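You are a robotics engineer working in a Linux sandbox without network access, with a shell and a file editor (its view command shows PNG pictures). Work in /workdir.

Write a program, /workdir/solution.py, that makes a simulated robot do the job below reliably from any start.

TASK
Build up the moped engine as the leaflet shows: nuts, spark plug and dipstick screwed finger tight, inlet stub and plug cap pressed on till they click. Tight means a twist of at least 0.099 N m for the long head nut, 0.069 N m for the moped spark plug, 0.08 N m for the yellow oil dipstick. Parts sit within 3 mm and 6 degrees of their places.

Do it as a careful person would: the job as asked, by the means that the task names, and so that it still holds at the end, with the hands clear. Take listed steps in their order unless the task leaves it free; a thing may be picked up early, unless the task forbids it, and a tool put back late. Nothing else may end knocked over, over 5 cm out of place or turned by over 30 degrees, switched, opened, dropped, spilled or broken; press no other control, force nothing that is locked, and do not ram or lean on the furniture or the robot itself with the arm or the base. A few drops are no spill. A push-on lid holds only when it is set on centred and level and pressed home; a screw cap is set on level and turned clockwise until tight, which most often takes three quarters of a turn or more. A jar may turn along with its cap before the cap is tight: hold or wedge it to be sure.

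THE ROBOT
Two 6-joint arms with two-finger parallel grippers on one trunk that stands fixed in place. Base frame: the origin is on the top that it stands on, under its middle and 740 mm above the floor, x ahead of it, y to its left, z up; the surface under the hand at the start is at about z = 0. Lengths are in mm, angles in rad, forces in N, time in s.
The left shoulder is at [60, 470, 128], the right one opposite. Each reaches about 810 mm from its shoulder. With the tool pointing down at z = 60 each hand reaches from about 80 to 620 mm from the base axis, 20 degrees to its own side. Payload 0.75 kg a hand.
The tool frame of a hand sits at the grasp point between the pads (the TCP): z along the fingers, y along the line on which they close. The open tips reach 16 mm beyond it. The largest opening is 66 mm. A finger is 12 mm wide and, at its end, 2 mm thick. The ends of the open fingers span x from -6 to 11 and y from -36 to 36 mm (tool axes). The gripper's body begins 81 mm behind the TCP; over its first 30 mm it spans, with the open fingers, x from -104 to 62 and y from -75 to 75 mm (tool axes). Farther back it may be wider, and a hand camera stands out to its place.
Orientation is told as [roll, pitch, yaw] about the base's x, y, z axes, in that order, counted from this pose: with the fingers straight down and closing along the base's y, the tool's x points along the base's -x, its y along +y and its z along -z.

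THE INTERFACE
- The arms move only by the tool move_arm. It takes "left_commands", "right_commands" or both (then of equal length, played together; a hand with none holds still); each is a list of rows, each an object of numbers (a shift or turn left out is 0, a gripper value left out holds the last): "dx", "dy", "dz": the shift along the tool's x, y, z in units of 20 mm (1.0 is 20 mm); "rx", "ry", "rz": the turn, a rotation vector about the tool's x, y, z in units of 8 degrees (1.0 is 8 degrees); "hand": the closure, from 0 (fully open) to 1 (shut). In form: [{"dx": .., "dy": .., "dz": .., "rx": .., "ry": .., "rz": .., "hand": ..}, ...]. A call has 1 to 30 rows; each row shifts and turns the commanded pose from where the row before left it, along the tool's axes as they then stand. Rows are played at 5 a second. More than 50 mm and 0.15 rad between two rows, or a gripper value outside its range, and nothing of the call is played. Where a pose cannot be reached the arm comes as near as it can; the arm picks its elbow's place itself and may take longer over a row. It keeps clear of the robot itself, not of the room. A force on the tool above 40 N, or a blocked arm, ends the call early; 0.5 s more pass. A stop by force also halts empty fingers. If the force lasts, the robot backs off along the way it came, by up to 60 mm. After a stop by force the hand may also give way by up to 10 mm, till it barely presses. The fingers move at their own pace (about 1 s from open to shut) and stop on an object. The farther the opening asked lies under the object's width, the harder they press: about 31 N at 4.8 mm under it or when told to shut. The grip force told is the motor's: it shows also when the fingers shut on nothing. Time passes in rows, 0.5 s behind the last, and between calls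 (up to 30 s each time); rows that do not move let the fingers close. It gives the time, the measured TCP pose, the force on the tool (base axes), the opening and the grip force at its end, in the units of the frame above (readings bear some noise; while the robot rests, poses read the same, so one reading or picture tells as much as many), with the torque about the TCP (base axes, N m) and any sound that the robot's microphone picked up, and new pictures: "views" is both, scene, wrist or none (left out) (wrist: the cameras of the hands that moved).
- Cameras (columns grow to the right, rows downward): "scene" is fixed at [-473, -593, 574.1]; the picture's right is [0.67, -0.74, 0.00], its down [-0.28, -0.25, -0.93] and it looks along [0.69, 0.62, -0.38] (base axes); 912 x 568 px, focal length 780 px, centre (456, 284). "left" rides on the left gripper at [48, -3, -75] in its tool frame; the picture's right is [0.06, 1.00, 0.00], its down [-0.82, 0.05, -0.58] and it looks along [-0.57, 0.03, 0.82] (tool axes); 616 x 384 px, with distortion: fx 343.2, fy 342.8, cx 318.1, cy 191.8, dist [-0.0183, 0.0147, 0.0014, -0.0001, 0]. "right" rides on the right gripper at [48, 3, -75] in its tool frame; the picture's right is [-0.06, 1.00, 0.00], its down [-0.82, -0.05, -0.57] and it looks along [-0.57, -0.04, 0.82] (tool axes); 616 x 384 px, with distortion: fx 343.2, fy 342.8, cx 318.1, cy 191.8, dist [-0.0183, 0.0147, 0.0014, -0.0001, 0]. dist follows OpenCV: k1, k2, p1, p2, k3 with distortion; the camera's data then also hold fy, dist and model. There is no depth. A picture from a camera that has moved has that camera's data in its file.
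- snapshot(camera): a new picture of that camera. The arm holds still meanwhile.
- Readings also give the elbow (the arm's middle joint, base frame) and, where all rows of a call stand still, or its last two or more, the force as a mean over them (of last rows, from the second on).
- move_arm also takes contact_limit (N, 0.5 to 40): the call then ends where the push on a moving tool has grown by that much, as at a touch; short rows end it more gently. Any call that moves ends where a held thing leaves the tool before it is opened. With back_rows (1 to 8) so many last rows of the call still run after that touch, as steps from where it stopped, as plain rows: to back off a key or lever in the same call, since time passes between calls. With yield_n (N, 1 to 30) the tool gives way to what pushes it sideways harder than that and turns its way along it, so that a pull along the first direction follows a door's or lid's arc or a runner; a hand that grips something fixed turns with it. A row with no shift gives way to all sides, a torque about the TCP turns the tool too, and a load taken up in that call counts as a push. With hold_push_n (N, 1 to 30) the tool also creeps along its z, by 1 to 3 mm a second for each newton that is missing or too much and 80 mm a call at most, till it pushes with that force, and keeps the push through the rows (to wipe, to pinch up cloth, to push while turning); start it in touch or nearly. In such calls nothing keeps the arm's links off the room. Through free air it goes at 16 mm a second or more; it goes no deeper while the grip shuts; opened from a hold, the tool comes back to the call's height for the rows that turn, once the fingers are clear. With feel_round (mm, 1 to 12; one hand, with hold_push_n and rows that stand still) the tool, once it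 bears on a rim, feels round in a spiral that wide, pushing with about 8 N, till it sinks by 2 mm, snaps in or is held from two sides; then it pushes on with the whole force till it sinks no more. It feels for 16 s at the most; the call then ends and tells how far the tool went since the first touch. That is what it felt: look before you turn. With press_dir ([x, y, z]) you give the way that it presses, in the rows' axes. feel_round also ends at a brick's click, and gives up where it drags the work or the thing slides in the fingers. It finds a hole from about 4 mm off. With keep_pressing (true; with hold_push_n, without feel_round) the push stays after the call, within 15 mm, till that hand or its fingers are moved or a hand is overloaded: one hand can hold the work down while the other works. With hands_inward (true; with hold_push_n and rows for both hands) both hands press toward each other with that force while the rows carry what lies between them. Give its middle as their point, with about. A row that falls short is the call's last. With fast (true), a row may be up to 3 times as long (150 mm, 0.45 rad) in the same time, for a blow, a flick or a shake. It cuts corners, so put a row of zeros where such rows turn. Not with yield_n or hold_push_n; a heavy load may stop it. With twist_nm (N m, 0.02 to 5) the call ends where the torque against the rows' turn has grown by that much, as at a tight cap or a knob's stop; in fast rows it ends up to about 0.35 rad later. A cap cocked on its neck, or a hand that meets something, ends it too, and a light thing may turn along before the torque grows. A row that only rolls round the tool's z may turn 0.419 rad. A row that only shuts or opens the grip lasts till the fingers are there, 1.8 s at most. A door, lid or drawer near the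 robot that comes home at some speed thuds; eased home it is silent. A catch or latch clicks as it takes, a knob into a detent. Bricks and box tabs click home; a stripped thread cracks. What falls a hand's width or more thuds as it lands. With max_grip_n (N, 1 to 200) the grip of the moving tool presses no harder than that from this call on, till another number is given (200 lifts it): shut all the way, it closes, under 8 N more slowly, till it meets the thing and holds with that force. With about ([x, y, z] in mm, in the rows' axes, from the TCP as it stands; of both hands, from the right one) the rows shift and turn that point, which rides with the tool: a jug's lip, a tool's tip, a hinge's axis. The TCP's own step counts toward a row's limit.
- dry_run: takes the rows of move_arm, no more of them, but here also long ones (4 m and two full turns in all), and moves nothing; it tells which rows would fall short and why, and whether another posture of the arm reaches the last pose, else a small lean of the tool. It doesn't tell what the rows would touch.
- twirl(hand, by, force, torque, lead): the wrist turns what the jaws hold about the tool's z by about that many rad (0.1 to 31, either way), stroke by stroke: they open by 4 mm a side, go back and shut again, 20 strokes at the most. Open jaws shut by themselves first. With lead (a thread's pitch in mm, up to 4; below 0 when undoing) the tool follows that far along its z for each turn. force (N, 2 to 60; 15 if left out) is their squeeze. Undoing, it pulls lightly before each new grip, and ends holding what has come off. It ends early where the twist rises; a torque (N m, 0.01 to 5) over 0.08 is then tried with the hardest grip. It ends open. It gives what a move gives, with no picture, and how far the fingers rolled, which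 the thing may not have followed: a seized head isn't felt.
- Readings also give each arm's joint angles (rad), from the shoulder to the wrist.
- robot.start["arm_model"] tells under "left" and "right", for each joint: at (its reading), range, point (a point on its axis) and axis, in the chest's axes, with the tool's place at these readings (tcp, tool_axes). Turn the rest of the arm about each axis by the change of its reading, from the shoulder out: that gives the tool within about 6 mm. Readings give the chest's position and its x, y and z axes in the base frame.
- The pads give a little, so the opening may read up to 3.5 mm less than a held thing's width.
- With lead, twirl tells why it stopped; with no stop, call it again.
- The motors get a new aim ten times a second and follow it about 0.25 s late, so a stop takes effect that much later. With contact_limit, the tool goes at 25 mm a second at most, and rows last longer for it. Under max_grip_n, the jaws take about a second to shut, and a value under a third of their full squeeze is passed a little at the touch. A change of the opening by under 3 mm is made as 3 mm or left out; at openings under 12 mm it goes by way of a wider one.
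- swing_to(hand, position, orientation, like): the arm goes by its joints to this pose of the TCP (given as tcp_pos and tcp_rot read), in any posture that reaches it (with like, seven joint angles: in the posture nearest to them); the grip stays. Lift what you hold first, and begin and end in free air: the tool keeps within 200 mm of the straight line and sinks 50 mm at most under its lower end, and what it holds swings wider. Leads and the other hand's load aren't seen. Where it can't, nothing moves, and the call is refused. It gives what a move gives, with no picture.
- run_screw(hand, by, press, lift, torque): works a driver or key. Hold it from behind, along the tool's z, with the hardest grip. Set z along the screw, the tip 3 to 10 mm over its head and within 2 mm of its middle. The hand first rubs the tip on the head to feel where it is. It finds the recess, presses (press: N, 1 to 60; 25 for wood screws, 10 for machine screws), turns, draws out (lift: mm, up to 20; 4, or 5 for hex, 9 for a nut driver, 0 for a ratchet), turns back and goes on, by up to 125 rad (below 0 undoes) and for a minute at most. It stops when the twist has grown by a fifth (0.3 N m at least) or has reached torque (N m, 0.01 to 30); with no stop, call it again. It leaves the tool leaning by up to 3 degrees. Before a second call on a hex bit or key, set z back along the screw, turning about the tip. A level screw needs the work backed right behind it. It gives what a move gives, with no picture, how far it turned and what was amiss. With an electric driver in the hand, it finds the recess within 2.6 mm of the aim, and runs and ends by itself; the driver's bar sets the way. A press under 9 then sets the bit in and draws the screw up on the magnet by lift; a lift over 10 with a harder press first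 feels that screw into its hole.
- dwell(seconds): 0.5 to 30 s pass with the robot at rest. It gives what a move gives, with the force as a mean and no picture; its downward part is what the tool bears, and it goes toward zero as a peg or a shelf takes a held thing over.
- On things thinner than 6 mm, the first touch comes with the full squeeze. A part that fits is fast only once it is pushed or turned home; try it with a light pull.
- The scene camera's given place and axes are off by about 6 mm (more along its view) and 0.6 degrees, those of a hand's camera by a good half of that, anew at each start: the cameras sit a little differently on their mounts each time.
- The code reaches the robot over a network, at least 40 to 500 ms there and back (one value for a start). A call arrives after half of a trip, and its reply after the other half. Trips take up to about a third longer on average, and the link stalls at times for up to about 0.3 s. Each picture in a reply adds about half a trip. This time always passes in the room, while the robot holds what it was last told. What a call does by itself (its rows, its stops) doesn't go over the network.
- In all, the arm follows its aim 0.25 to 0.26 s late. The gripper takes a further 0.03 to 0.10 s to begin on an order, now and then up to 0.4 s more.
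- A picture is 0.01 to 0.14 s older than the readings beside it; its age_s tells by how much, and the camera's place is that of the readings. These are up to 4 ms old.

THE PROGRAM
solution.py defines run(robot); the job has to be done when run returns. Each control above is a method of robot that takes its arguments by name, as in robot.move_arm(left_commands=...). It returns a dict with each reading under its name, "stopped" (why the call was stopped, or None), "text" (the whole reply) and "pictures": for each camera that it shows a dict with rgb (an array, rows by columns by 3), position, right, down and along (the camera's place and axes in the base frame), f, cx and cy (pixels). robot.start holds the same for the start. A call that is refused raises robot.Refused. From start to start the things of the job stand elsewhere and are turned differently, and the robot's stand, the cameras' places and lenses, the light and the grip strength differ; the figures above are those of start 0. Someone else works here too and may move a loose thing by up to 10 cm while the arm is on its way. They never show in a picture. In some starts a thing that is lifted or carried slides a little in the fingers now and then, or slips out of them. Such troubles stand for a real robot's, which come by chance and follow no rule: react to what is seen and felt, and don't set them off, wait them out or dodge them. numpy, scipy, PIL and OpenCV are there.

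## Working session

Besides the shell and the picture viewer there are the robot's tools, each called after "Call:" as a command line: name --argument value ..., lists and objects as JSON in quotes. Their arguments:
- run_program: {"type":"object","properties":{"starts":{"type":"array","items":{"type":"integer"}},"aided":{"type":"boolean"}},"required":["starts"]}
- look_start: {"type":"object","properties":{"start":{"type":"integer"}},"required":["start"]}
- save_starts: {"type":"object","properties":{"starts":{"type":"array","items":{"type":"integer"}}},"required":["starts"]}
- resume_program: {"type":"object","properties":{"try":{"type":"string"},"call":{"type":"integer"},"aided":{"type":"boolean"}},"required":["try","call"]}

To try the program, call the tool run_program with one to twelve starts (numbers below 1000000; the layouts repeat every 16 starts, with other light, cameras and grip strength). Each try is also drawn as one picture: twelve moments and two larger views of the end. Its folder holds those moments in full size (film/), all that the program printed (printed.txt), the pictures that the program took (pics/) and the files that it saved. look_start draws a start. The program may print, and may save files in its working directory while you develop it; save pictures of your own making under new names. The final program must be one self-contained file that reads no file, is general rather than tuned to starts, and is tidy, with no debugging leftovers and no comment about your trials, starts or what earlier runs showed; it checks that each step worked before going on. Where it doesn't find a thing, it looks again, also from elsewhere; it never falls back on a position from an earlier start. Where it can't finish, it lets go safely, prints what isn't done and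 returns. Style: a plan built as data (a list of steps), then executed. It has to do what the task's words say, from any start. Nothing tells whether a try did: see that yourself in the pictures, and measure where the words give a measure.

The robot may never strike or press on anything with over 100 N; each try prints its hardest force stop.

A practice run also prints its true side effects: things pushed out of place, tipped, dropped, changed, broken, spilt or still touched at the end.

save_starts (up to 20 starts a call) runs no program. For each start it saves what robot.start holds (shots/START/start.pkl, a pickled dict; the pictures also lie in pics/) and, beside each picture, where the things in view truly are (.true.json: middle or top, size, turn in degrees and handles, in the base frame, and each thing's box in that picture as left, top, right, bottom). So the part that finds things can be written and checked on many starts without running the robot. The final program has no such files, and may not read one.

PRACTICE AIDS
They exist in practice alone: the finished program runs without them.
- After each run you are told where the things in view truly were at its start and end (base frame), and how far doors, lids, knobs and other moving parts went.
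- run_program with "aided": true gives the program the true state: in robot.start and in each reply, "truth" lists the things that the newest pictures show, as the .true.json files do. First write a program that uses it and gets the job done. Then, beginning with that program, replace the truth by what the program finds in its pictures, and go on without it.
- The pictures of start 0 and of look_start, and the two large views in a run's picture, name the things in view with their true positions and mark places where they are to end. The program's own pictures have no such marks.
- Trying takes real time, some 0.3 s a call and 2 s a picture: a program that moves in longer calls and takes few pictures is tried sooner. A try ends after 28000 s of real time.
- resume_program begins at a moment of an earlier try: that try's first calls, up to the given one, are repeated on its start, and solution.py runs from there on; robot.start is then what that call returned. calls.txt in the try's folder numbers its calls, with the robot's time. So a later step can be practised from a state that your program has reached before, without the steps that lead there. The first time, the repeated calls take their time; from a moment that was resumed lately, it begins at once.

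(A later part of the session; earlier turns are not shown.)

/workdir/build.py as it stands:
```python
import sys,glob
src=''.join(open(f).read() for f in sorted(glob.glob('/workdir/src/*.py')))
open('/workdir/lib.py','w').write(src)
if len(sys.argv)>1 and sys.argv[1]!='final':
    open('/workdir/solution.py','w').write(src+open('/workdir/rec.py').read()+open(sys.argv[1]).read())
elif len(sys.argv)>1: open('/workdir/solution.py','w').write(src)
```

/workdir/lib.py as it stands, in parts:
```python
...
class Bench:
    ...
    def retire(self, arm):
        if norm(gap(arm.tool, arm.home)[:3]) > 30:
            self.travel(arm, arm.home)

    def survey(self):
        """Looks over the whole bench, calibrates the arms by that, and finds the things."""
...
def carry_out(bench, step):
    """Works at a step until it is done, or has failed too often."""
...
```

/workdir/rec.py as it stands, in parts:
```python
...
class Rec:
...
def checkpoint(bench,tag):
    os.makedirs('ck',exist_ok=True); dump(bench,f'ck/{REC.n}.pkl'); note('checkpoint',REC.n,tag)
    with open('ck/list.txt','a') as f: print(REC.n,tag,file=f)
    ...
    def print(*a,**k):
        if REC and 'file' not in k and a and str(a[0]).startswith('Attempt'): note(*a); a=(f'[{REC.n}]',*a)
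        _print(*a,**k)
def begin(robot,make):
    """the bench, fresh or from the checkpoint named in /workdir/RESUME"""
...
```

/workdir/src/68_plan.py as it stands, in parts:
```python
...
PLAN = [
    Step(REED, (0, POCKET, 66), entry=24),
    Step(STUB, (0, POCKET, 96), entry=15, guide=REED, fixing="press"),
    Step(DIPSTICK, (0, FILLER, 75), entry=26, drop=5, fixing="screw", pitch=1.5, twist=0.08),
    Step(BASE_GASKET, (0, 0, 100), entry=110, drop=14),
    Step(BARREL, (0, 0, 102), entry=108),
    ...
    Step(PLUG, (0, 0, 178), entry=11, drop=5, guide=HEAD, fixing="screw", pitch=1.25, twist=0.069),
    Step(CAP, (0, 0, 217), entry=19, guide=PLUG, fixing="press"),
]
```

```bash
cd /workdir; cat src/50_parts.py src/55_find.py src/60_room.py; cat rec.py exp/e11.py; sed -n 1,200p runs/028_start1/log.txt | cut -c1-220 | tail -n +1 | head -110 > /tmp/l028.txt
```

```text
# -------------------------------------------------- the engine and its parts
# A part's frame has its origin at the middle of its underside and z up, as the part is mounted.
# The engine's frame lies on the table under the cylinder; its y points away from the gearbox.

STUDS = [(28.0, -28.0), (-28.0, 28.0), (-28.0, -28.0), (28.0, 28.0)]
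STUD_TOP, POCKET, FILLER = 210.0, -83.0, -144.0


def sideways(points, axis, at):
    """Points of an upright solid, laid along axis x (0) or y (1) and moved to at."""
    return points[:, [[2, 0, 1], [1, 2, 0]][axis]] + at


def stud_holes(r, z):
    return [circle(r, z, x, y, 16) for x, y in STUDS]


class Kind:
    """A kind of thing.

    turns tells in how many turns about its z it looks the same (0: in any), and nearly in how many it almost
    does. rests are the ways that it may lie, as degrees of tilt and of spin, floors the heights that it may lie
    at, and swing how far it may be turned. patch picks the solids that have its colour.
    """

    def __init__(self, name, colour, shape, turns=1, nearly=1, rests=((0, 0),), floors=(0, 12), swing=180, patch=slice(None)):
        self.name, self.colour, self.shape, self.turns, self.nearly = name, colour, shape, turns, nearly
        self.rests, self.floors, self.swing, self.patches = rests, floors, swing * DEG, shape.solids[patch]
        self.height = shape.corners[:, 2].max()
        self.small = shape.radius < 40


def leaflet(x, left, right, depth):
    return np.array([(x + back, y, z) for back, z in ((0, 0), (0, 3), (151, 265), (154, 265), (depth, 0)) for y in (left, right)])


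ENGINE = Kind("engine", "red", Shape(
    [block(75, 122.5, 0, 5, y=-51), *(rod(3.2, 100, STUD_TOP, x, y, 16) for x, y in STUDS), rod(23.5, 100, 143.6),
     block(47, 47, 64, 100, corner=12), block(40, 62.3, 62, 90, y=-105.6, corner=12), rod(13.7, 90, 101, y=FILLER)],
    [oblong(15.2, 10.4, 90, y=POCKET), circle(8.5, 101, y=FILLER)],
    [block(44, 108, 5, 62, y=-61), sideways(rod(42, -63, 0), 0, (0, 0, 52)), sideways(rod(29, -53, 0), 0, (0, -112, 42)),
     sideways(rod(7, -69, 0), 0, (0, -112, 42))], spacing=2), floors=(0,), patch=slice(1), swing=20)
BOARD = Kind("parts board", "wood", Shape(
    [block(105, 109.6, 0, 12), block(23.8, 104.8, 12, 42, x=76), block(3.2, 75, 12, 20, x=-80, y=30)],
    [oblong(14.2, 10.3, 42, x=76, y=75), oblong(8.3, 8.3, 42, x=76, y=-70)], spacing=3), floors=(0,), patch=slice(1), swing=20)
LEAFLET = Kind("leaflet", "grey", Shape([leaflet(0, 210.4, -210.4, 3)], bulk=[leaflet(4, 209, -209, 200)], spacing=4))
NEXT_JOB = Kind("job next door", "grey", Shape([], bulk=[
    leaflet(135, -660, -1100, 200), block(100, 90, 0, 12, 10, -598), block(92, 74, 12, 60, 6, -598),
    block(15, 15, 60, 74, 80, -536), block(80, 120, 0, 150, 10, -848)]))
RACK = Kind("gasket rack", "wood", Shape(
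    [block(100, 44.7, 0, 12), block(95, 3.5, 12, 24, y=13), block(95, 3.5, 12, 24, y=-13)], spacing=3), 2, floors=(0,), patch=slice(1))
STAND = Kind("robot's stand", "grey", Shape([], bulk=[
    rod(50, 0, 62), rod(35, 62, 100), np.r_[circle(20, 100), circle(20, 450, x=-170)],
    *(rod(r, low, high, *at[:2], n=16) for at in SHOULDER.values() for r, low, high in ((110, 0, 25), (65, 25, 170)))]))
REED = Kind("reed block", "yellow", Shape(
    [np.r_[oblong(13.5, 2, 0), oblong(13.5, 9.5, 16.5), oblong(13.5, 9.5, 28)], block(20.4, 17.5, 28, 30.5), rod(12.9, 30.5, 44.7)],
    [circle(10.3, 44.7)]), 2, 4, rests=[(0, 0), (64, 0), (108, 0), (76, 90), (118, 90), (180, 0)], patch=slice(1, 3))
STUB = Kind("inlet stub", "grey", Shape(
    [rod(17.6, 0, 31.7), rod(18, 3.3, 10), rod(18, 21.7, 28.5)], [circle(13.7, 31.7), circle(13.7, 0)[::-1]]),
    0, rests=[(0, 0), (20, 0), (90, 0)])
DIPSTICK = Kind("dipstick", "yellow", Shape(
    [rod(2.8, 0.2, 20, n=16), rod(7.1, 20, 28), rod(13.7, 28, 32), block(11.7, 5.7, 32, 47.5, corner=2.5)]),
    2, rests=[(97, 90), (117, 0), (69, 0), (69, 90), (180, 0)])
GASKET = Shape([rod(30.5, 0.3, 2, n=48), *(rod(8.6, 0.3, 2, x, y, 20) for x, y in STUDS)],
               [circle(24, 2, n=48), *stud_holes(4.1, 2)])
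BASE_GASKET = Kind("green base gasket", "green", GASKET, 4, floors=(0, 24))
HEAD_GASKET = Kind("copper head gasket", "copper", GASKET, 4, floors=(0, 24))
BARREL = Kind("barrel", "grey", Shape(
    [block(46, 46, 0, 70, corner=12), sideways(rod(13, 46, 60), 1, (0, 0, 28)), sideways(rod(16, 60, 66), 1, (0, 0, 28))],
    [circle(33.2, 70), circle(23.6, 70), *stud_holes(4.1, 70), sideways(circle(11, 66), 1, (0, 0, 28))], spacing=1.5), 1, 4, floors=(0,))
HEAD = Kind("cylinder head", "grey", Shape(
    [block(46, 46, 0, 11.6, corner=12), *(rod(8.7, 11.6, 22, x, y, 20) for x, y in STUDS), rod(12.4, 11.6, 15),
     *(fin for s in (1, -1) for fin in (block(37.5, 1.1, 11.6, 33, y=44 * s), block(44.5, 1.1, 11.6, 35.5, y=14.3 * s),
                                        block(13.6, 1.1, 11.6, 35.5, x=30.9 * s)))],
    [circle(7.4, 15), *stud_holes(4.2, 22)], spacing=1.5), 2, 4, floors=(0,))
WASHER = Kind("washer", "yellow", Shape([rod(8.4, 0, 3)], [circle(3.85, 3, n=16)], spacing=0.7), 0, floors=(0, 12, 20))
NUT = Kind("head nut", "grey", Shape(
    [rod(7.5, 0.2, 26.8, n=6)], [circle(3.5, 26.8, n=16), circle(3.5, 0.2, n=16)[::-1]], spacing=0.7),
    6, rests=[(90, 0), (65, 0), (0, 0)])
PLUG = Kind("spark plug", "grey", Shape(
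    [rod(7, 0, 10.5), rod(9.5, 10.5, 19), rod(11.9, 19, 26.5, n=6), np.r_[rod(5.75, 26.5, 56.6, n=20), circle(4.6, 57.8, n=20)],
     np.r_[rod(2.9, 57.8, 64.9, n=16), circle(2, 65.8, n=16)]]), 6, rests=[(0, 0), (100, 0)], floors=(0, 12, 31.5))
CAP = Kind("plug cap", "red", Shape([np.r_[rod(9.5, 0, 39), circle(8, 41)], rod(5.8, 41, 51.7)]), 0, rests=[(90, 0), (0, 0)], patch=slice(1))


# ----------------------------------------------------------- finding things

# Colours as the logs of red over green and of blue over green.
TINTS = [("table", -0.15, -0.06), ("grey", 0, 0), ("grey", 0.07, -0.1), ("wood", 0.18, -0.28), ("wood", 0.28, -0.48),
         ("copper", 0.36, -0.37), ("red", 0.6, 0), ("red", 1.1, 0), ("green", -0.22, -0.42), ("yellow", 0.22, -0.75),
         ("yellow", 0.2, -1.3), ("blue", -0.2, 0.25)]
CELL = 2.0
WORK_AREA = (-20, 580), (-640, 620)


class Thing:
    """A thing at pose T. A part that is on its guide has a seat, and is mounted once it is seen to sit there."""

    def __init__(self, kind, T):
        self.kind, self.T, self.picked, self.seat = kind, T, T, None
        self.mounted = self.lost = False

    @property
    def middle(self):
        return apply(self.T, self.kind.shape.middle)


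def screens_of(things):
    return [(thing.kind.shape, thing.T) for thing in things]


def balance_colours(arm, views):
    """Finds the gains that free an arm's camera of its colour cast, from the bare table before the robot."""
    table = np.mgrid[40:200:4, -330:330:4, 0:1].reshape(3, -1).T
    colours = np.concatenate([sample(v.rgb, v.project(table[v.shows(table)])).reshape(-1, 3) for v in views if v.arm is arm])
    tints = np.log((colours[:, ::2] + 1.0) / (colours[:, 1:2] + 1.0))
    red, blue = np.exp(np.array([-0.165, -0.065]) - np.median(tints, axis=0))
    arm.gains = np.float32([red, 1, blue])


@lru_cache(maxsize=48)
def tint_map(view):
    """For each pixel the index of the nearest of TINTS."""
    r, g, b = cv2.split(np.log(cv2.GaussianBlur(view.rgb.astype(np.float32), (0, 0), 0.8) * view.arm.gains + 8))
    return np.argmin([(r - g - u) ** 2 + (b - g - v) ** 2 for _, u, v in TINTS], axis=0).astype(np.uint8)


def colour_mask(view, colour):
    return np.float32([name == colour for name, _, _ in TINTS])[tint_map(view)]


def paint(view, corners, picture, value):
    """Fills the outline of a convex solid, as the view shows it, into the picture."""
    if view.depth(corners).max() > 20:
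        outline = cv2.convexHull(view.project(corners).clip(-2e4, 2e4).round().astype(np.int32))
        cv2.fillConvexPoly(picture, outline, float(value))


class Votes:
    """Level maps of the share of the views that see a colour, leaving out what known things hide."""

    def __init__(self, colour, views, things, area):
        self.views, self.pictures, self.maps = views, [], {}
        self.x, self.y = np.meshgrid(*(np.arange(*span, CELL, dtype=np.float32) for span in area))
        solids = [(999 if thing.kind.colour == colour else corners[:, 2].max(), corners)
                  for thing in things for corners in (apply(thing.T, solid) for solid in thing.kind.shape.solids)]
        solids.sort(key=lambda solid: solid[0])
        for view in views:
            tops = np.full(view.free.shape, -99, np.int16)
            for top, corners in solids:
                paint(view, corners, tops, top)
            tops[view.free == 0] = 999
            self.pictures.append((colour_mask(view, colour).astype(np.uint8), cv2.dilate(tops, np.ones((5, 5)))))

    def at(self, z):
        z = round(z / 4) * 4
        if z not in self.maps:
            total = np.zeros(self.x.shape + (2,), np.float32)
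            for view, (coloured, tops) in zip(self.views, self.pictures):
                free = np.uint8(tops < z + 10) * 255
                picture = cv2.merge([coloured * free, free])
                H = view.K @ view.T[:3, :3].T @ np.c_[X * CELL, Y * CELL, (self.x[0, 0], self.y[0, 0], z) - view.eye]
                seen = cv2.warpPerspective(picture, H, self.x.shape[::-1], flags=cv2.WARP_INVERSE_MAP | cv2.INTER_LINEAR)
                dx, dy, dz = self.x - np.float32(view.eye[0]), self.y - np.float32(view.eye[1]), float(z - view.eye[2])
                ahead = dx * float(view.T[0, 2]) + dy * float(view.T[1, 2]) + dz * float(view.T[2, 2]) > 20
                total += seen * (ahead * (330 ** 2 / (dx * dx + dy * dy + dz * dz + 200 ** 2)) ** 2 / 255)[..., None]
            self.maps[z] = total[..., 0] / (total[..., 1] + 0.1)
        return self.maps[z]


def attitudes(kind):
    """The ways that a kind of thing may lie, each with the middle of its coloured part at the origin."""
    patch = np.concatenate(kind.patches)
    middle = (patch.min(0) + patch.max(0)) / 2
    step = min(20 * DEG, 6 / norm(patch - middle, axis=1).max())
    for tilt, spin in kind.rests:
        period = 2 * np.pi if tilt % 180 else 2 * np.pi / kind.turns if kind.turns else step / 2
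        yaws = np.linspace(-period / 2, period / 2, int(period / step) + 1, endpoint=False)
        for yaw in yaws[np.abs(yaws) <= kind.swing]:
            yield turn(Z, yaw) @ turn(X, tilt * DEG) @ turn(Z, spin * DEG) @ pose(-middle)


def stencil(kind, A):
    """A filter that answers to the outline, from above, of a thing in this attitude."""
    outlines = [apply(A, solid)[:, :2] / CELL for solid in kind.patches]
    half = int(np.abs(np.concatenate(outlines)).max()) + 5
    inside = np.zeros((2 * half + 1,) * 2, np.uint8)
    for outline in outlines:
        cv2.fillConvexPoly(inside, cv2.convexHull(((outline + half) * 16).astype(np.int32)), 1, shift=4)
    disc = cv2.getStructuringElement(cv2.MORPH_ELLIPSE, (9, 9))
    inner, outer = inside - cv2.erode(inside, disc), cv2.dilate(inside, disc) - inside
    return np.float32(inner / inner.sum() - outer / outer.sum())


def best_views(point, views, screens, count=6):
    """The views that show the place best."""
    probes = point + 6 * np.array([X, -X, Y, -Y, Z])
    worth = [view.shows(probes, screens).mean() / norm(view.eye - point) for view in views]
    return [views[i] for i in np.argsort(worth)[::-1][:count] if worth[i] > 1 / 1500]


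def slide(shape, T, views, span, screens=()):
    """The level shift of T, by up to span, at which the shape's edges fall on the most contrast."""
    steps = np.linspace(-span, span, 2 * int(span / 1.6) + 1)
    shifts = np.stack(np.meshgrid(steps, steps, 0.0), -1).reshape(-1, 3)
    score, total = np.zeros(len(shifts)), 1.0
    for view in views:
        edges = Edges(shape, T, view, screens)
        some = slice(None, None, len(edges.uv) // 70 + 1)
        contrast = view.contrast(view.project(edges.points[some] + shifts[:, None]), edges.across[some])
        score += contrast / (contrast + 2.5) @ edges.pixels[some] * some.step
        total += edges.pixels.sum()
    return score.max() / total, pose(shifts[score.argmax()]) @ T


def colour_share(kind, T, views, screens):
    """How much more of the kind's colour the views show on the thing than round about it."""
    sums = np.zeros((2, 2))
    for view in views:
        edges = Edges(kind.shape, T, view, screens)
        own, mask = np.zeros(view.free.shape, np.float32), colour_mask(view, kind.colour)
        for solid in kind.patches:
            paint(view, apply(T, solid), own, 1)
        for side in (2.5, -2.5):
            uv = edges.uv + side * edges.across
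            inside, coloured = sample(own, uv), sample(mask, uv)
            sums += [[inside @ coloured, inside.sum()], [(1 - inside) @ coloured, (1 - inside).sum()]]
    return np.dot((1, -0.5), sums[:, 0] / (sums[:, 1] + 1))


class Sighting:
    """A thing fitted to views from T on. merit tells how well it fits, and weight how much it explains."""

    def __init__(self, kind, T, views, screens, reach=3.0):
        lean = 0.25 if kind.small else 0.02
        spread = (5, 5, 20 * lean + 1, lean, lean, 0.2)
        self.T, quality, pixels = fit(kind.shape, T, views, spread, reach, screens)
        self.merit = quality * (0.25 + 0.75 * colour_share(kind, self.T, views, screens))
        self.weight = (self.merit - 0.2) * pixels
        self.middle = apply(self.T, kind.shape.middle)


def weightiest(kind, poses, views, screens, reach=3.0):
    """The best of the fits that start from these poses, and from the turns that look nearly like it."""
    best = max((Sighting(kind, T, views, screens, reach) for T in poses), key=lambda s: s.weight)
    turned = [best.T @ turn(Z, 2 * np.pi * k / kind.nearly) for k in range(1, kind.nearly // max(kind.turns, 1))]
    return max([best] + [Sighting(kind, T, views, screens, reach) for T in turned], key=lambda s: s.weight)


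def find(kind, views, things, area=WORK_AREA, places=5, floors=()):
    """Sightings of a kind of thing besides the known things, the best first."""
    votes, screens, guesses, found = Votes(kind.colour, views, things, area), screens_of(things), [], []
    for A in attitudes(kind):
        lowest, kernel = apply(A, kind.shape.corners)[:, 2].min(), stencil(kind, A)
        for floor in {*kind.floors, *floors}:
            answer = cv2.filter2D(votes.at(floor - lowest), -1, kernel)
            peaks = np.flatnonzero((answer == cv2.dilate(answer, np.ones((9, 9)))) & (answer > 0.12))
            guesses += [(answer.flat[i], shift(votes.x.flat[i], votes.y.flat[i], floor - lowest), A)
                        for i in peaks[np.argsort(-answer.flat[peaks])[:2 * places]]]
    guesses.sort(key=lambda guess: -guess[0])
    guesses = [guess for guess in guesses if guess[0] > 0.4 * guesses[0][0]]
    size = kind.shape.radius
    while guesses and len(found) < places:
        best, place = guesses[0][0], guesses[0][1][:3, 3]
        here = [norm(P[:2, 3] - place[:2]) < min(size, 30) for _, P, _ in guesses]
        poses = [P @ A for (answer, P, A), near in zip(guesses, here) if near and answer > 0.65 * best][:80]
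        guesses = [guess for guess, near in zip(guesses, here) if not near]
        seen_by = best_views(place + Z * (0 if kind.small else kind.height / 2), views, screens)
        unlike = []
        for _, T in sorted((slide(kind.shape, T, seen_by[:3], min(4 + size / 8, 13), screens) for T in poses), key=lambda s: -s[0]):
            if all(norm(gap(T, U) / np.repeat((7, 0.5), 3)) > 1 for U in unlike):
                unlike.append(T)
        found.append(weightiest(kind, unlike[:5], seen_by, screens))
    found.sort(key=lambda s: -s.merit)
    return [s for i, s in enumerate(found) if all(norm(s.middle - other.middle) > 0.8 * size for other in found[:i])]


def find_leaflet(engine, views):
    screens, T = screens_of([engine]), engine.T @ shift(141, -51)
    views = [view for view in views if view.shows(apply(T, LEAFLET.shape.points), screens).mean() > 0.15]
    return fit(LEAFLET.shape, slide(LEAFLET.shape, T, views, 36, screens)[1], views, (5, 5, 2, 0.01, 0.01, 0.03), 4, screens)[0]


def levelling(things):
    """The change of frame that puts these things, which stand on the table, at z = 0."""
    feet = np.array([thing.T[:3, 3] for thing in things])
    terms = np.r_[np.c_[np.ones(len(feet)), feet[:, :2]], [[0, 200, 0], [0, 0, 50]]]
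    height, along_x, along_y = np.linalg.lstsq(terms, np.r_[feet[:, 2], 0, 0], rcond=None)[0]
    return inv(pose(Z * height, exp((along_y, -along_x, 0))))


# ---------------------------------------------------------- room to move in

# The fingers' rail with its housing, the camera, a bracket across from it, and the wrist.
HAND_SHAPE = [np.r_[block(17, 75, -101, -75), block(34, 32, -135, -92, x=-4)], block(20, 12, -95, -73, x=41.5),
              np.r_[oblong(9, 23, -92, x=-93), oblong(36, 23, -104, x=-68), oblong(26, 23, -141, x=-58)], block(32, 32, -200, -135)]
AMPLE = 25.0


@lru_cache(maxsize=48)
def hand_clouds(opening):
    """Points all over the pieces of the hand, blades first, and the extra room that each piece is given."""
    solids = fingers(opening)
    return [(skin(solid, 2.5), 0) for solid in solids[::2]] + [(skin(solid, 5), 1.5) for solid in solids[1::2] + HAND_SHAPE]


@lru_cache(maxsize=48)
def hand_shape(opening):
    return Shape([], bulk=fingers(opening) + HAND_SHAPE)


LINK = Shape([], bulk=[rod(40, -30, 330, n=8)])


def arm_shapes(arm):
    """The arm's links and hand as they stand, each with its pose."""
    _, _, (_, shoulder, elbow, _, wrist, _) = chain(arm.hand, arm.q)
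    links = [(LINK, frame(a, b - a, np.cross(Z, wrist - shoulder))) for a, b in ((shoulder, elbow), (elbow, wrist))]
    return links + [(hand_shape(round(arm.width)), arm.tool)]


class Space:
    """The table, and shapes (each with its pose) that a hand has to keep clear of."""

    def __init__(self, shapes, table=True):
        solids = [apply(T, solid) for shape, T in shapes for solid in shape.solids]
        self.faces = [faces @ inv(T) for shape, T in shapes for faces in shape.faces]
        self.low, self.high = np.array([s.min(0) for s in solids]), np.array([s.max(0) for s in solids])
        self.floor = 0 if table else -np.inf

    def clearance(self, T, clouds):
        """How near the clouds come to anything with the tool at T; below zero they cut into it."""
        room = AMPLE
        for cloud, extra in clouds:
            points = T[:3, :3] @ cloud.T + T[:3, 3:]
            low, high = points.min(1), points.max(1)
            room = min(room, low[2] - self.floor - extra)
            apart = np.maximum(self.low - high, low - self.high).max(1)
            for k in np.flatnonzero(apart < max(room + extra, 0)):
                outside = (self.faces[k][:, :3] @ points + self.faces[k][:, 3:]).max(0)
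                room = min(room, max(outside.min(), apart[k]) - extra)
        return room

    def free_round(self, x, y):
        """How far the table is free round this spot."""
        apart = np.maximum(np.maximum(self.low[:, :2] - (x, y), (x, y) - self.high[:, :2]), 0)
        return norm(apart[self.low[:, 2] < 100], axis=1).min()


def carried(arm, opening=None):
    """The clouds of the arm's hand and of what it holds."""
    if arm.load:
        return hand_clouds(round(arm.width)) + [(apply(arm.held, arm.load.kind.shape.cloud), 0)]
    return hand_clouds(round(arm.opening if opening is None else opening))


def route(arm, goal, space, clouds):
    """Stops that take the tool to the goal, clear of everything."""
    start = arm.tool
    ends = [(T, space.clearance(T, clouds)) for T in (start, goal)]

    def clear(A, B):
        count = int(arm.length(A, B) / 12) + 2
        for T in arm.between(A, B, np.arange(1, count + 1) / count):
            needed = min(14, *(room - 1.5 + 0.12 * norm(T[:3, 3] - end[:3, 3]) for end, room in ends))
            q = inverse(arm.hand, inv(arm.base) @ T)
            if q is None or not 0.25 < q[4] < 2.2 or space.clearance(T, clouds) < needed:
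                return False
        return True

    def raised(T, z):
        """T lifted toward that height, and drawn in and leant outward where the arm needs it."""
        outward = unit((T[:3, 3] - SHOULDER[arm.hand]) * (1, 1, 0))
        for give in (0, 0.1, 0.2, 0.35, 0.5):
            U = nudge(T, np.r_[Z * max(z - T[2, 3], 0) - outward * give * 60, np.cross(outward, Z) * give])
            if arm.joints(U) is not None:
                return U
        return T

    def ways():
        backed = [[T @ shift(z=-50)] if arm.joints(T @ shift(z=-50)) is not None else [] for T in (start, goal)]
        plain = [[], backed[0], backed[1], backed[0] + backed[1]]
        for z in (max(start[2, 3], goal[2, 3]), 130, 200, 270, 330):
            up, down = raised(start, z), raised(goal, z)
            plain += [[up], [down], [up, down], backed[0] + [down], [up] + backed[1], [up, arm.home, down]]
        yield from sorted(plain, key=lambda way: sum(arm.length(A, B) + 50 for A, B in zip([start] + way, way + [goal])))
        random = np.random.default_rng(0)
        for _ in range(150):
            via = nudge(arm.between(start, goal, [random.random()])[0], random.normal((0, 0, 90, 0, 0, 0), (80,) * 3 + (0.25,) * 3))
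            if arm.joints(via) is not None:
                yield from ([via], [raised(start, via[2, 3]), via], [raised(start, via[2, 3]), via, raised(goal, via[2, 3])])

    for way in ways():
        stops = [T for before, T in zip([start] + way, way) if norm(gap(before, T)) > 1e-6 and norm(gap(T, goal)) > 1e-6] + [goal]
        if all(clear(A, B) for A, B in zip([start] + stops, stops)):
            return stops
    raise Trouble(f"the {arm.hand} hand finds no clear way")


# ---- development only
import pickle, time, traceback, os, sys
np.set_printoptions(suppress=True,linewidth=200,precision=2)
class Rec:
    def __init__(s,robot,n=0):
        s.r=robot; s.start=robot.start; s.Refused=robot.Refused; s.last=robot.start; s.n=n; s.f=open('log.txt','w'); s.small=open('log.pkl','wb')
    def __getattr__(s,name):
        def f(**kw):
            s.n+=1
            r=getattr(s.r,name)(**kw); s.last=r
            pickle.dump((s.n,name,kw,{k:v for k,v in r.items() if k!='pictures'}),s.small); s.small.flush()
            if name=='snapshot': print(s.n,name,kw,file=s.f,flush=True); return r
            std=('clock','left_','right_','chest','left joints','right joints')
            extra=[l for l in r['text'].split('\n') if l.strip() and not l.startswith(std)]
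            h='left' if 'left_commands' in kw or kw.get('hand')=='left' or kw.get('camera')=='left' else 'right'
            opts={k:v for k,v in kw.items() if not k.endswith('commands') and k not in('position','orientation')}
            print(s.n,r['clock'],name,h,len(kw.get(h+'_commands',())),opts,r[h+'_tcp_pos'],r[h+'_ft_force'],r[h+'_wrist_torque'],r[h+'_gripper_width'],r[h+'_gripper_force'],r['stopped'] or '',*extra,file=s.f,flush=True)
            return r
        return f
REC=None
def note(*a):
    if REC: print('  #',*a,file=REC.f,flush=True)
def shared():
    d={'K'+k.name:k for k in globals().values() if isinstance(k,Kind)}
    for k,h in HOLDS.items():
        for i,w in enumerate([h.top,*h.waists]): d[f'W{k.name}{i}']=w
    d.update({'S'+k.name:k.shape for k in list(d.values()) if isinstance(k,Kind)})
    d.update({f'P{i}':p for i,p in enumerate(PLAN)})
    d['robot']=REC
    return d
def dump(obj,path):
    ids={id(v):k for k,v in shared().items() if v is not None}
    class P(pickle.Pickler):
        def persistent_id(s,o): return ids.get(id(o))
        def reducer_override(s,o):
            if isinstance(o,type) and o.__module__==Arm.__module__ and o.__name__ in globals(): return eval,("__import__('builtins')._G['%s']"%o.__name__,)
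            return NotImplemented
    with open(path,'wb') as f: P(f).dump(obj)
def undump(path):
    import builtins; builtins._G=globals(); d=shared()
    class U(pickle.Unpickler):
        def persistent_load(s,k): return d.get(k)
    return U(open(path,'rb')).load()
def checkpoint(bench,tag):
    os.makedirs('ck',exist_ok=True); dump(bench,f'ck/{REC.n}.pkl'); note('checkpoint',REC.n,tag)
    with open('ck/list.txt','a') as f: print(REC.n,tag,file=f)
def overlay(view,items,centre,half,size=240,text=''):
    uv=view.project(centre); sc=size/2/max(half*view.f/max(view.depth(centre),20),25)
    M=np.array([[sc,0,size/2-sc*uv[0]],[0,sc,size/2-sc*uv[1]]]); im=(255*(cv2.warpAffine(view.rgb,M,(size,size),flags=cv2.INTER_CUBIC)/255.)**.7).astype(np.uint8)
    for shape,T,screens,col in items:
        for p in Edges(shape,T,view,screens).uv[::2]@M[:,:2].T+M[:,2]: cv2.circle(im,(int(p[0]*16),int(p[1]*16)),6,col,-1,cv2.LINE_AA,4)
    im=im[::-1,::-1].copy(); cv2.putText(im,text,(2,12),0,.42,(0,255,0)); return im
_fit,_find,_busy,_count=fit,find,[0],[0]
def shot(shape,T,views,screens,text,extra=None):
    os.makedirs('dbg',exist_ok=True); _count[0]+=1
    pts=apply(T,shape.points); c=(pts.min(0)+pts.max(0))/2; half=np.ptp(shape.points,axis=0).max()*0.62+6
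    ims=[overlay(v,[(shape,T,screens,(255,0,255))],c,half,text=f'{REC.n} {text}' if i==0 else '') for i,v in enumerate(views[-3:])]
    if ims: cv2.imwrite(f'dbg/{REC.n:04d}_{_count[0]:03d}.jpg',np.hstack(ims)[:,:,::-1])
    if extra and os.path.exists('/workdir/KEEP'): dump(extra,f'dbg/{REC.n:04d}_{_count[0]:03d}.pkl')
def fit(shape,T,views,spread,reach=4.0,screens=(),axes=np.eye(3),pivot=None):
    r=_fit(shape,T,views,spread,reach,screens,axes,pivot)
    who=sys._getframe(1).f_code.co_name
    if REC and not _busy[0] and who not in('find_leaflet','<genexpr>','<listcomp>','__init__'):
        p=pose(shape.middle if pivot is None else pivot); d=gap(T@p,r[0]@p)
        note('fit',who,'moved',d[:3].round(1),(d[3:]/DEG).round(1),f'q{r[1]:.2f} n{r[2]:.0f}'); shot(shape,r[0],views,screens,f'{who} {r[1]:.2f}',(shape,T,views,spread,reach,screens,axes,pivot))
    return r
def find(*a,**k):
    _busy[0]+=1
    try: return _find(*a,**k)
    finally: _busy[0]-=1
if 'refit_held' in globals():
    _refit_held=refit_held
    def refit_held(arm,*a,**k):
        before=arm.held; _busy[0]+=1
        try: q=_refit_held(arm,*a,**k)
        finally: _busy[0]-=1
        p=pose(arm.grip.at); d=gap(before@p,arm.held@p); e=gap(inv(arm.grip.T)@p,arm.held@p); v=arm.view.in_hand()
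        note('held moved',d[:3].round(1),(d[3:]/DEG).round(1),'off plan',e[:3].round(1),(e[3:]/DEG).round(1),f'q{q:.2f}'); shot(arm.load.kind.shape,arm.held,[v],(),f'held {q:.2f}',(arm.load.kind.shape,before,[v]))
        return q
def wrapfn(name,after):
    f=globals()[name]
    def g(*a,**k):
        try: r=f(*a,**k)
        except Trouble as e:
            note(name,'TROUBLE',e); raise
        after(r,*a,**k); return r
    globals()[name]=g
def _where(arm,seat): return apply(inv(seat),arm.load.T[:3,3]).round(1)
if 'sits' in globals():
    wrapfn('bring',lambda r,b,step,part: checkpoint(b,'brought '+step.kind.name))
    wrapfn('enter',lambda r,b,arm,step,seat: note('entered',_where(arm,seat)-Z*step.entry))
    def _sat(r,b,step,part):
        seat=part.seat if part.seat is not None else b.engine.T@step.seat
        note('sits',r,apply(inv(seat),part.T[:3,3]).round(1),part.lost)
    wrapfn('sits',_sat)
    _max_fit=[]
    def _done(r,b,step): print(f'{step.kind.name.split()[-1]}@{REC.n}',end=' '); checkpoint(b,'mounted '+step.kind.name)
    wrapfn('carry_out',_done)
    _sight=Bench.sight
    def sight(b,part,views,radius=None,floors=()):
        before=part.middle; r=_sight(b,part,views,radius,floors)
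        note('sight',part.kind.name,len(views),radius,r,before.round(),'->',part.middle.round(1),'axis',part.T[:3,2].round(2))
        if views: shot(part.kind.shape,part.T,best_views(part.middle,views,())[::-1] or views,screens_of(b.others(part)),f'sight {r}')
        return r
    Bench.sight=sight
    _inspect=Bench.inspect
    def inspect(b,arm,thing,*a,**k):
        b.last_views=v=_inspect(b,arm,thing,*a,**k); return v
    Bench.inspect=inspect
    wrapfn('sits',lambda r,b,step,part: shot(part.kind.shape,part.T,b.last_views,screens_of(b.others(part)),f'sits {r}'))
    _pick_for=pick_for
    def pick_for(b,part,final):
        t=time.time(); p=_pick_for(b,part,final)
        note('pick',part.kind.name,part.middle.round(),p and (round(p[0],1),p[1].hand,'z',p[2].waist.z,'d',p[2].depth,'open',p[3],'tilt',round(angle_between((p[4]@p[2].T)[:3,2],-Z)/DEG)),f'{time.time()-t:.1f}s'); return p
    _print=print
    def print(*a,**k):
        if REC and 'file' not in k and a and str(a[0]).startswith('Attempt'): note(*a); a=(f'[{REC.n}]',*a)
        _print(*a,**k)
def begin(robot,make):
    """the bench, fresh or from the checkpoint named in /workdir/RESUME"""
    global REC
    if robot.start['clock']>0.5:
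        path=open('/workdir/RESUME').read().strip(); REC=Rec(robot,int(os.path.basename(path)[:-4])); bench=undump(path)
        for t in bench.things:
            for k,v in (('lost',False),('seat',None),('picked',t.T)): t.__dict__.setdefault(k,v)
        for a in bench.arms.values():
            a.read(robot.start); a.__dict__.setdefault('heard','')
        return bench,True
    REC=Rec(robot); return make(REC),False

def run(robot):
    b,resumed=begin(robot,Bench)
    if not resumed: b.survey(); checkpoint(b,'survey')
    for step in PLAN[15:]:
        try: carry_out(b,step)
        except Trouble as e: print('GAVE UP',e); return
```

```bash
cd /workdir; sed -i 's/Step(CAP, (0, 0, 217), entry=19/Step(CAP, (0, 0, 220), entry=16/' src/68_plan.py; grep -n "" runs/028_start1/log.txt | sed -n 50,125p | cut -d: -f2- | cut -c1-200
cat > exp/full.py <<'E'

def run(robot):
    b,resumed=begin(robot,Bench)
    if not resumed: b.survey(); checkpoint(b,'survey')
    done=sum(t.mounted for t in b.things)-1
    for step in PLAN[done:]:
        try: carry_out(b,step)
        except Trouble as e: print('GAVE UP',e); return
        except Exception: traceback.print_exc(file=sys.stdout); return
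    for arm in b.arms.values(): b.retire(arm)
    print('ALL DONE')
E
python3 build.py exp/full.py; df -h /workdir | tail -1; du -sh runs
```

```text
496 1269.0 move_arm left 8 {'views': 'none'} [288.7, 98.4, 242.0] [1.1, -0.3, 10.0] [0.12, -0.03, -0.07] 10.1 28.7 
497 1270.7 move_arm left 5 {'views': 'none'} [288.7, 98.5, 242.1] [0.3, -0.4, -2.3] [-0.06, -0.04, 0.03] 10.1 29.0 
498 1274.4 move_arm left 8 {'views': 'none', 'twist_nm': 0.055200000000000006} [288.5, 98.7, 241.5] [1.4, -2.2, 3.7] [0.01, 0.02, 0.06] 10.1 29.1 
499 1275.5 move_arm left 2 {'views': 'none'} [288.6, 98.7, 241.6] [1.4, -2.1, 4.5] [0.19, 0.02, 0.03] 10.1 28.8 
500 1276.8 move_arm left 2 {'views': 'none', 'max_grip_n': 200} [289.0, 98.2, 241.6] [2.0, -3.4, 0.6] [0.04, 0.03, -0.01] 20.2 0.0 
501 1280.1 move_arm left 13 {'views': 'none'} [288.8, 98.4, 241.2] [0.0, -0.6, -1.0] [-0.03, 0.0, 0.0] 20.2 0.1 
502 1281.4 move_arm left 3 {'views': 'none'} [288.2, 98.9, 242.9] [-2.6, 3.8, -2.7] [-0.01, -0.02, -0.02] 20.2 0.1 
503 1283.0 move_arm left 2 {'views': 'none', 'max_grip_n': 200} [288.7, 98.9, 243.4] [-2.1, 2.5, 0.5] [-0.03, -0.01, 0.02] 10.1 29.3 
504 1284.7 move_arm left 5 {'views': 'none'} [288.6, 98.9, 243.4] [0.4, -1.2, 3.4] [0.03, 0.05, 0.02] 10.1 28.9 
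505 1288.8 move_arm left 13 {'views': 'none', 'twist_nm': 0.055200000000000006} [288.2, 98.9, 242.2] [-1.5, -0.4, 0.9] [-0.16, 0.01, 0.03] 10.1 29.0 
506 1289.9 move_arm left 2 {'views': 'none'} [288.2, 98.8, 242.3] [0.8, -2.0, 1.2] [0.14, 0.05, -0.03] 10.1 28.9 
507 1291.2 move_arm left 2 {'views': 'none', 'max_grip_n': 200} [288.7, 98.0, 242.3] [2.3, -3.1, 1.8] [0.02, 0.03, -0.03] 20.2 0.0 
508 1294.5 move_arm left 13 {'views': 'none'} [287.7, 99.4, 240.8] [-1.9, 2.0, -1.5] [-0.03, 0.0, -0.04] 20.2 0.0 
509 1295.6 move_arm left 2 {'views': 'none'} [288.2, 98.1, 236.7] [2.2, -2.8, 2.0] [0.05, -0.02, 0.01] 20.2 0.1 
510 1296.9 move_arm left 2 {'views': 'none', 'max_grip_n': 200} [288.7, 99.0, 236.4] [0.0, -1.3, -0.7] [-0.05, -0.07, 0.01] 10.1 29.0 
511 1298.6 move_arm left 5 {'views': 'none'} [288.7, 98.9, 236.4] [-0.9, -0.1, 0.0] [0.02, 0.01, 0.0] 10.1 28.7 
512 1302.7 move_arm left 13 {'views': 'none', 'twist_nm': 0.055200000000000006} [288.3, 98.6, 235.5] [-0.8, 0.1, 1.2] [-0.07, 0.04, 0.06] 10.1 29.1 
513 1303.8 move_arm left 2 {'views': 'none'} [288.3, 98.6, 235.6] [0.1, -1.6, 4.2] [0.11, 0.06, -0.06] 10.1 29.0 
514 1305.1 move_arm left 2 {'views': 'none', 'max_grip_n': 200} [288.5, 98.3, 235.5] [-0.6, 1.2, -1.7] [-0.03, -0.02, -0.01] 20.2 0.2 
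515 1308.4 move_arm left 13 {'views': 'none'} [288.7, 98.4, 235.6] [1.5, -0.5, 0.1] [0.02, 0.01, -0.01] 20.2 0.1 
516 1309.5 move_arm left 2 {'views': 'none'} [287.9, 99.1, 239.1] [0.7, -0.5, -1.8] [-0.04, -0.05, 0.09] 20.2 0.0 
517 1310.8 move_arm left 2 {'views': 'none', 'max_grip_n': 200} [288.6, 98.9, 239.8] [0.6, -1.3, 0.0] [0.04, 0.0, 0.01] 10.1 29.0 
518 1312.5 move_arm left 5 {'views': 'none'} [288.6, 98.9, 239.7] [0.6, -1.4, 4.2] [0.04, 0.0, 0.02] 10.1 28.5 
519 1316.2 move_arm left 13 {'views': 'none', 'twist_nm': 0.055200000000000006} [288.4, 98.7, 238.7] [2.0, -1.4, 6.9] [0.17, 0.08, 0.05] 10.1 28.9 
520 1317.3 move_arm left 2 {'views': 'none'} [288.4, 98.8, 238.8] [1.5, -1.5, 4.0] [0.17, 0.04, -0.08] 10.1 28.9 
521 1318.6 move_arm left 2 {'views': 'none', 'max_grip_n': 200} [288.2, 99.1, 238.7] [-0.9, 0.5, -0.2] [-0.06, 0.0, -0.06] 20.2 0.2 
522 1321.9 move_arm left 13 {'views': 'none'} [287.5, 99.6, 238.7] [-1.3, 2.0, -0.5] [-0.04, -0.01, -0.01] 20.2 0.0 
523 1323.0 move_arm left 2 {'views': 'none'} [289.2, 99.5, 237.3] [-2.4, 2.2, -2.0] [-0.05, 0.0, -0.01] 20.2 0.1 
524 1324.3 move_arm left 2 {'views': 'none', 'max_grip_n': 200} [288.9, 99.3, 237.1] [-3.1, 4.4, -0.8] [-0.07, -0.04, -0.01] 10.1 29.0 
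525 1326.0 move_arm left 5 {'views': 'none'} [288.9, 99.3, 237.2] [1.1, -0.7, 4.4] [0.02, 0.02, -0.03] 10.1 29.4 
526 1330.5 move_arm left 13 {'views': 'none', 'twist_nm': 0.055200000000000006} [287.8, 99.2, 236.2] [-1.2, 0.2, 2.4] [-0.08, 0.04, 0.08] 10.1 29.6 
527 1331.6 move_arm left 2 {'views': 'none'} [287.9, 99.1, 236.3] [0.5, -0.1, 4.5] [0.14, 0.08, -0.08] 10.1 29.2 
528 1332.9 move_arm left 2 {'views': 'none', 'max_grip_n': 200} [288.5, 97.6, 235.9] [1.1, -2.8, 1.6] [0.03, 0.01, -0.04] 20.2 0.1 
529 1336.2 move_arm left 13 {'views': 'none'} [287.6, 99.4, 235.8] [0.0, 0.2, -0.3] [0.0, 0.02, -0.03] 20.2 0.1 
530 1337.3 move_arm left 2 {'views': 'none'} [288.0, 97.9, 236.1] [-0.2, -0.4, -0.5] [0.03, -0.03, 0.03] 20.2 0.2 
531 1338.6 move_arm left 2 {'views': 'none', 'max_grip_n': 200} [288.6, 98.2, 236.3] [-0.1, -0.3, -1.1] [-0.04, -0.06, 0.02] 10.1 29.4 
532 1340.3 move_arm left 5 {'views': 'none'} [288.6, 98.1, 236.2] [0.6, -1.6, 2.8] [0.08, 0.02, 0.05] 10.1 29.2 
533 1342.1 move_arm left 13 {'views': 'none', 'twist_nm': 0.055200000000000006} [288.2, 98.5, 235.9] [0.0, -0.9, 0.2] [0.08, 0.07, -0.09] 10.1 29.4 stopped in row 4 (left hand): the torque grew by the
534 1343.1 swing_to left 0 {'hand': 'left'} [288.2, 98.5, 236.0] [0.5, -0.7, 1.3] [0.13, 0.05, 0.05] 10.1 29.3 
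535 1344.2 move_arm left 2 {'views': 'none'} [288.2, 98.5, 236.0] [1.8, -2.0, 1.4] [0.09, 0.05, 0.09] 10.1 29.4 
536 1345.5 move_arm left 2 {'views': 'none', 'max_grip_n': 200} [288.4, 97.8, 236.0] [1.2, -2.7, 1.8] [0.03, -0.03, 0.01] 20.2 0.0 
537 1346.6 move_arm left 2 {'views': 'none'} [292.7, 101.6, 236.6] [-2.9, 3.5, -2.0] [-0.06, -0.03, 0.04] 20.2 0.2 
538 1347.9 move_arm left 2 {'views': 'none', 'max_grip_n': 200} [293.5, 100.6, 236.7] [-2.0, 2.2, 0.7] [-0.02, -0.03, 0.02] 10.1 29.2 
539 1348.8 move_arm left 1 {'views': 'none'} [293.6, 100.5, 236.7] [-1.8, 2.0, 0.7] [0.04, 0.04, 0.13] 10.1 29.0 
540 1349.7 move_arm left 1 {'views': 'none'} [293.6, 100.5, 236.7] [-0.4, 1.0, 0.3] [0.09, 0.03, 0.14] 10.1 28.8 
541 1350.6 move_arm left 1 {'views': 'none'} [293.7, 100.4, 236.7] [-0.6, -0.6, 1.0] [0.08, 0.01, 0.15] 10.1 28.5 
542 1351.5 move_arm left 1 {'views': 'none'} [293.8, 100.3, 236.7] [0.2, -0.1, -0.5] [0.06, -0.02, 0.15] 10.1 29.8 
543 1352.4 move_arm left 1 {'views': 'none'} [293.9, 100.3, 236.7] [-1.3, -1.0, -1.0] [0.11, 0.02, 0.15] 10.1 28.3 
544 1353.3 move_arm left 1 {'views': 'none'} [293.9, 100.2, 236.7] [-0.3, -0.3, -0.7] [0.01, 0.01, 0.19] 10.1 29.2 
545 1354.2 move_arm left 1 {'views': 'none'} [294.0, 100.1, 236.7] [0.2, 0.3, -0.4] [0.16, 0.07, 0.21] 9.8 28.9 
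546 1355.1 move_arm left 1 {'views': 'none'} [294.0, 100.0, 236.9] [-1.0, 0.7, 0.0] [0.15, 0.07, 0.19] 9.8 29.0 
547 1356.2 move_arm left 2 {'views': 'none'} [294.1, 99.9, 237.0] [1.8, -2.5, 2.9] [0.36, 0.1, 0.05] 9.8 29.2 
548 1357.5 move_arm left 2 {'views': 'none', 'max_grip_n': 200} [294.1, 99.1, 237.0] [1.8, -1.7, 0.2] [0.04, 0.0, -0.02] 20.7 0.1 
549 1359.0 move_arm left 4 {'views': 'none'} [294.1, 99.7, 269.3] [-1.4, 3.8, -2.9] [-0.03, -0.02, 0.0] 20.7 0.0 
550 1361.0 move_arm left 6 {'views': 'wrist'} [263.0, 104.2, 296.0] [0.8, -2.5, 1.2] [-0.06, 0.03, 0.06] 20.7 0.0 
551 1365.7 move_arm left 19 {'views': 'wrist'} [294.4, 123.2, 298.1] [1.9, -2.4, 1.3] [-0.05, -0.02, 0.04] 20.7 0.0 
  # sits True [-0.4  0.1  1.2] False
  # checkpoint 551 mounted spark plug
  # pick plug cap [ 402. -107.    8.] (np.float64(-10.2), 'right', 'z', 25.8, 'd', 5.5, 'open', 60, 'tilt', 12) 0.4s
552 1371.7 move_arm left 19 {'views': 'none'} [274.0, 389.7, 291.4] [2.1, -1.0, 2.3] [0.0, -0.03, 0.0] 20.7 0.0 
553 1375.1 move_arm right 13 {'views': 'wrist'} [387.5, -119.5, 87.4] [-2.1, -3.2, -0.2] [-0.04, 0.03, 0.04] 21.3 0.0 
554 1379.8 move_arm right 19 {'views': 'wrist'} [410.0, -100.2, 90.7] [-4.2, -3.8, -0.9] [0.04, -0.02, -0.05] 21.3 0.1 
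  # sight plug cap 2 52.54037944546153 True [ 402. -107.    8.] -> [ 401.9 -107.7   10.5] axis [-0.96  0.27  0.04]
  # pick plug cap [ 402. -108.   10.] (np.float64(-10.4), 'right', 'z', 25.8, 'd', 7, 'open', 60, 'tilt', 12) 0.3s
555 1382.5 move_arm right 2 {'views': 'none', 'max_grip_n': 200} [410.8, -99.2, 90.5] [-0.9, -0.2, 0.9] [-0.06, -0.02, -0.02] 60.2 0.1 
556 1384.6 move_arm right 7 {'views': 'wrist'} [403.3, -122.5, 45.0] [2.8, 2.9, -1.5] [-0.04, 0.02, 0.05] 60.2 0.1 
  # fit last_look moved [-0.3 -1.6 -0.2] [0.  0.1 1.5] q0.63 n311
557 1386.1 move_arm right 3 {'views': 'none'} [402.2, -120.8, 36.7] [0.9, 0.8, 1.5] [-0.03, 0.02, -0.06] 60.2 0.1 
558 1387.4 move_arm right 3 {'views': 'none'} [402.9, -116.4, 20.2] [0.2, -0.1, 2.0] [-0.04, 0.01, 0.06] 60.2 0.1 
559 1389.2 move_arm right 2 {'views': 'none', 'max_grip_n': 200} [402.8, -115.9, 20.2] [0.5, -2.1, 4.2] [-0.05, 0.07, 0.05] 50.7 29.0 
560 1390.7 move_arm right 4 {'views': 'wrist'} [402.6, -125.0, 47.5] [-0.4, 1.0, -1.7] [0.02, -0.03, 0.01] 50.7 29.2 
  # held moved [-0.6 -0.3  0.7] [ 2.2 -0.   0.9] off plan [ 1.1 -0.3  2.6] [2.2 0.4 1. ] q0.54
561 1394.7 move_arm right 15 {'views': 'none'} [117.8, -100.3, 35.4] [1.4, 0.6, 1.4] [0.02, -0.05, 0.04] 50.7 28.6 
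562 1396.2 move_arm right 4 {'views': 'none'} [117.6, -100.5, 22.0] [-0.5, 0.0, 5.3] [-0.02, -0.13, -0.06] 50.7 29.4 
563 1397.5 move_arm right 2 {'views': 'none', 'max_grip_n': 200} [118.0, -100.8, 21.7] [0.6, 1.0, 1.6] [-0.05, 0.06, 0.01] 61.9 0.0 
564 1399.0 move_arm right 4 {'views': 'none'} [122.6, -106.8, 54.0] [-0.5, -0.6, -2.6] [0.01, -0.02, 0.04] 61.9 0.0 
/dev/vda        252G  3.3G   78G   4% /
1.7G	runs
```

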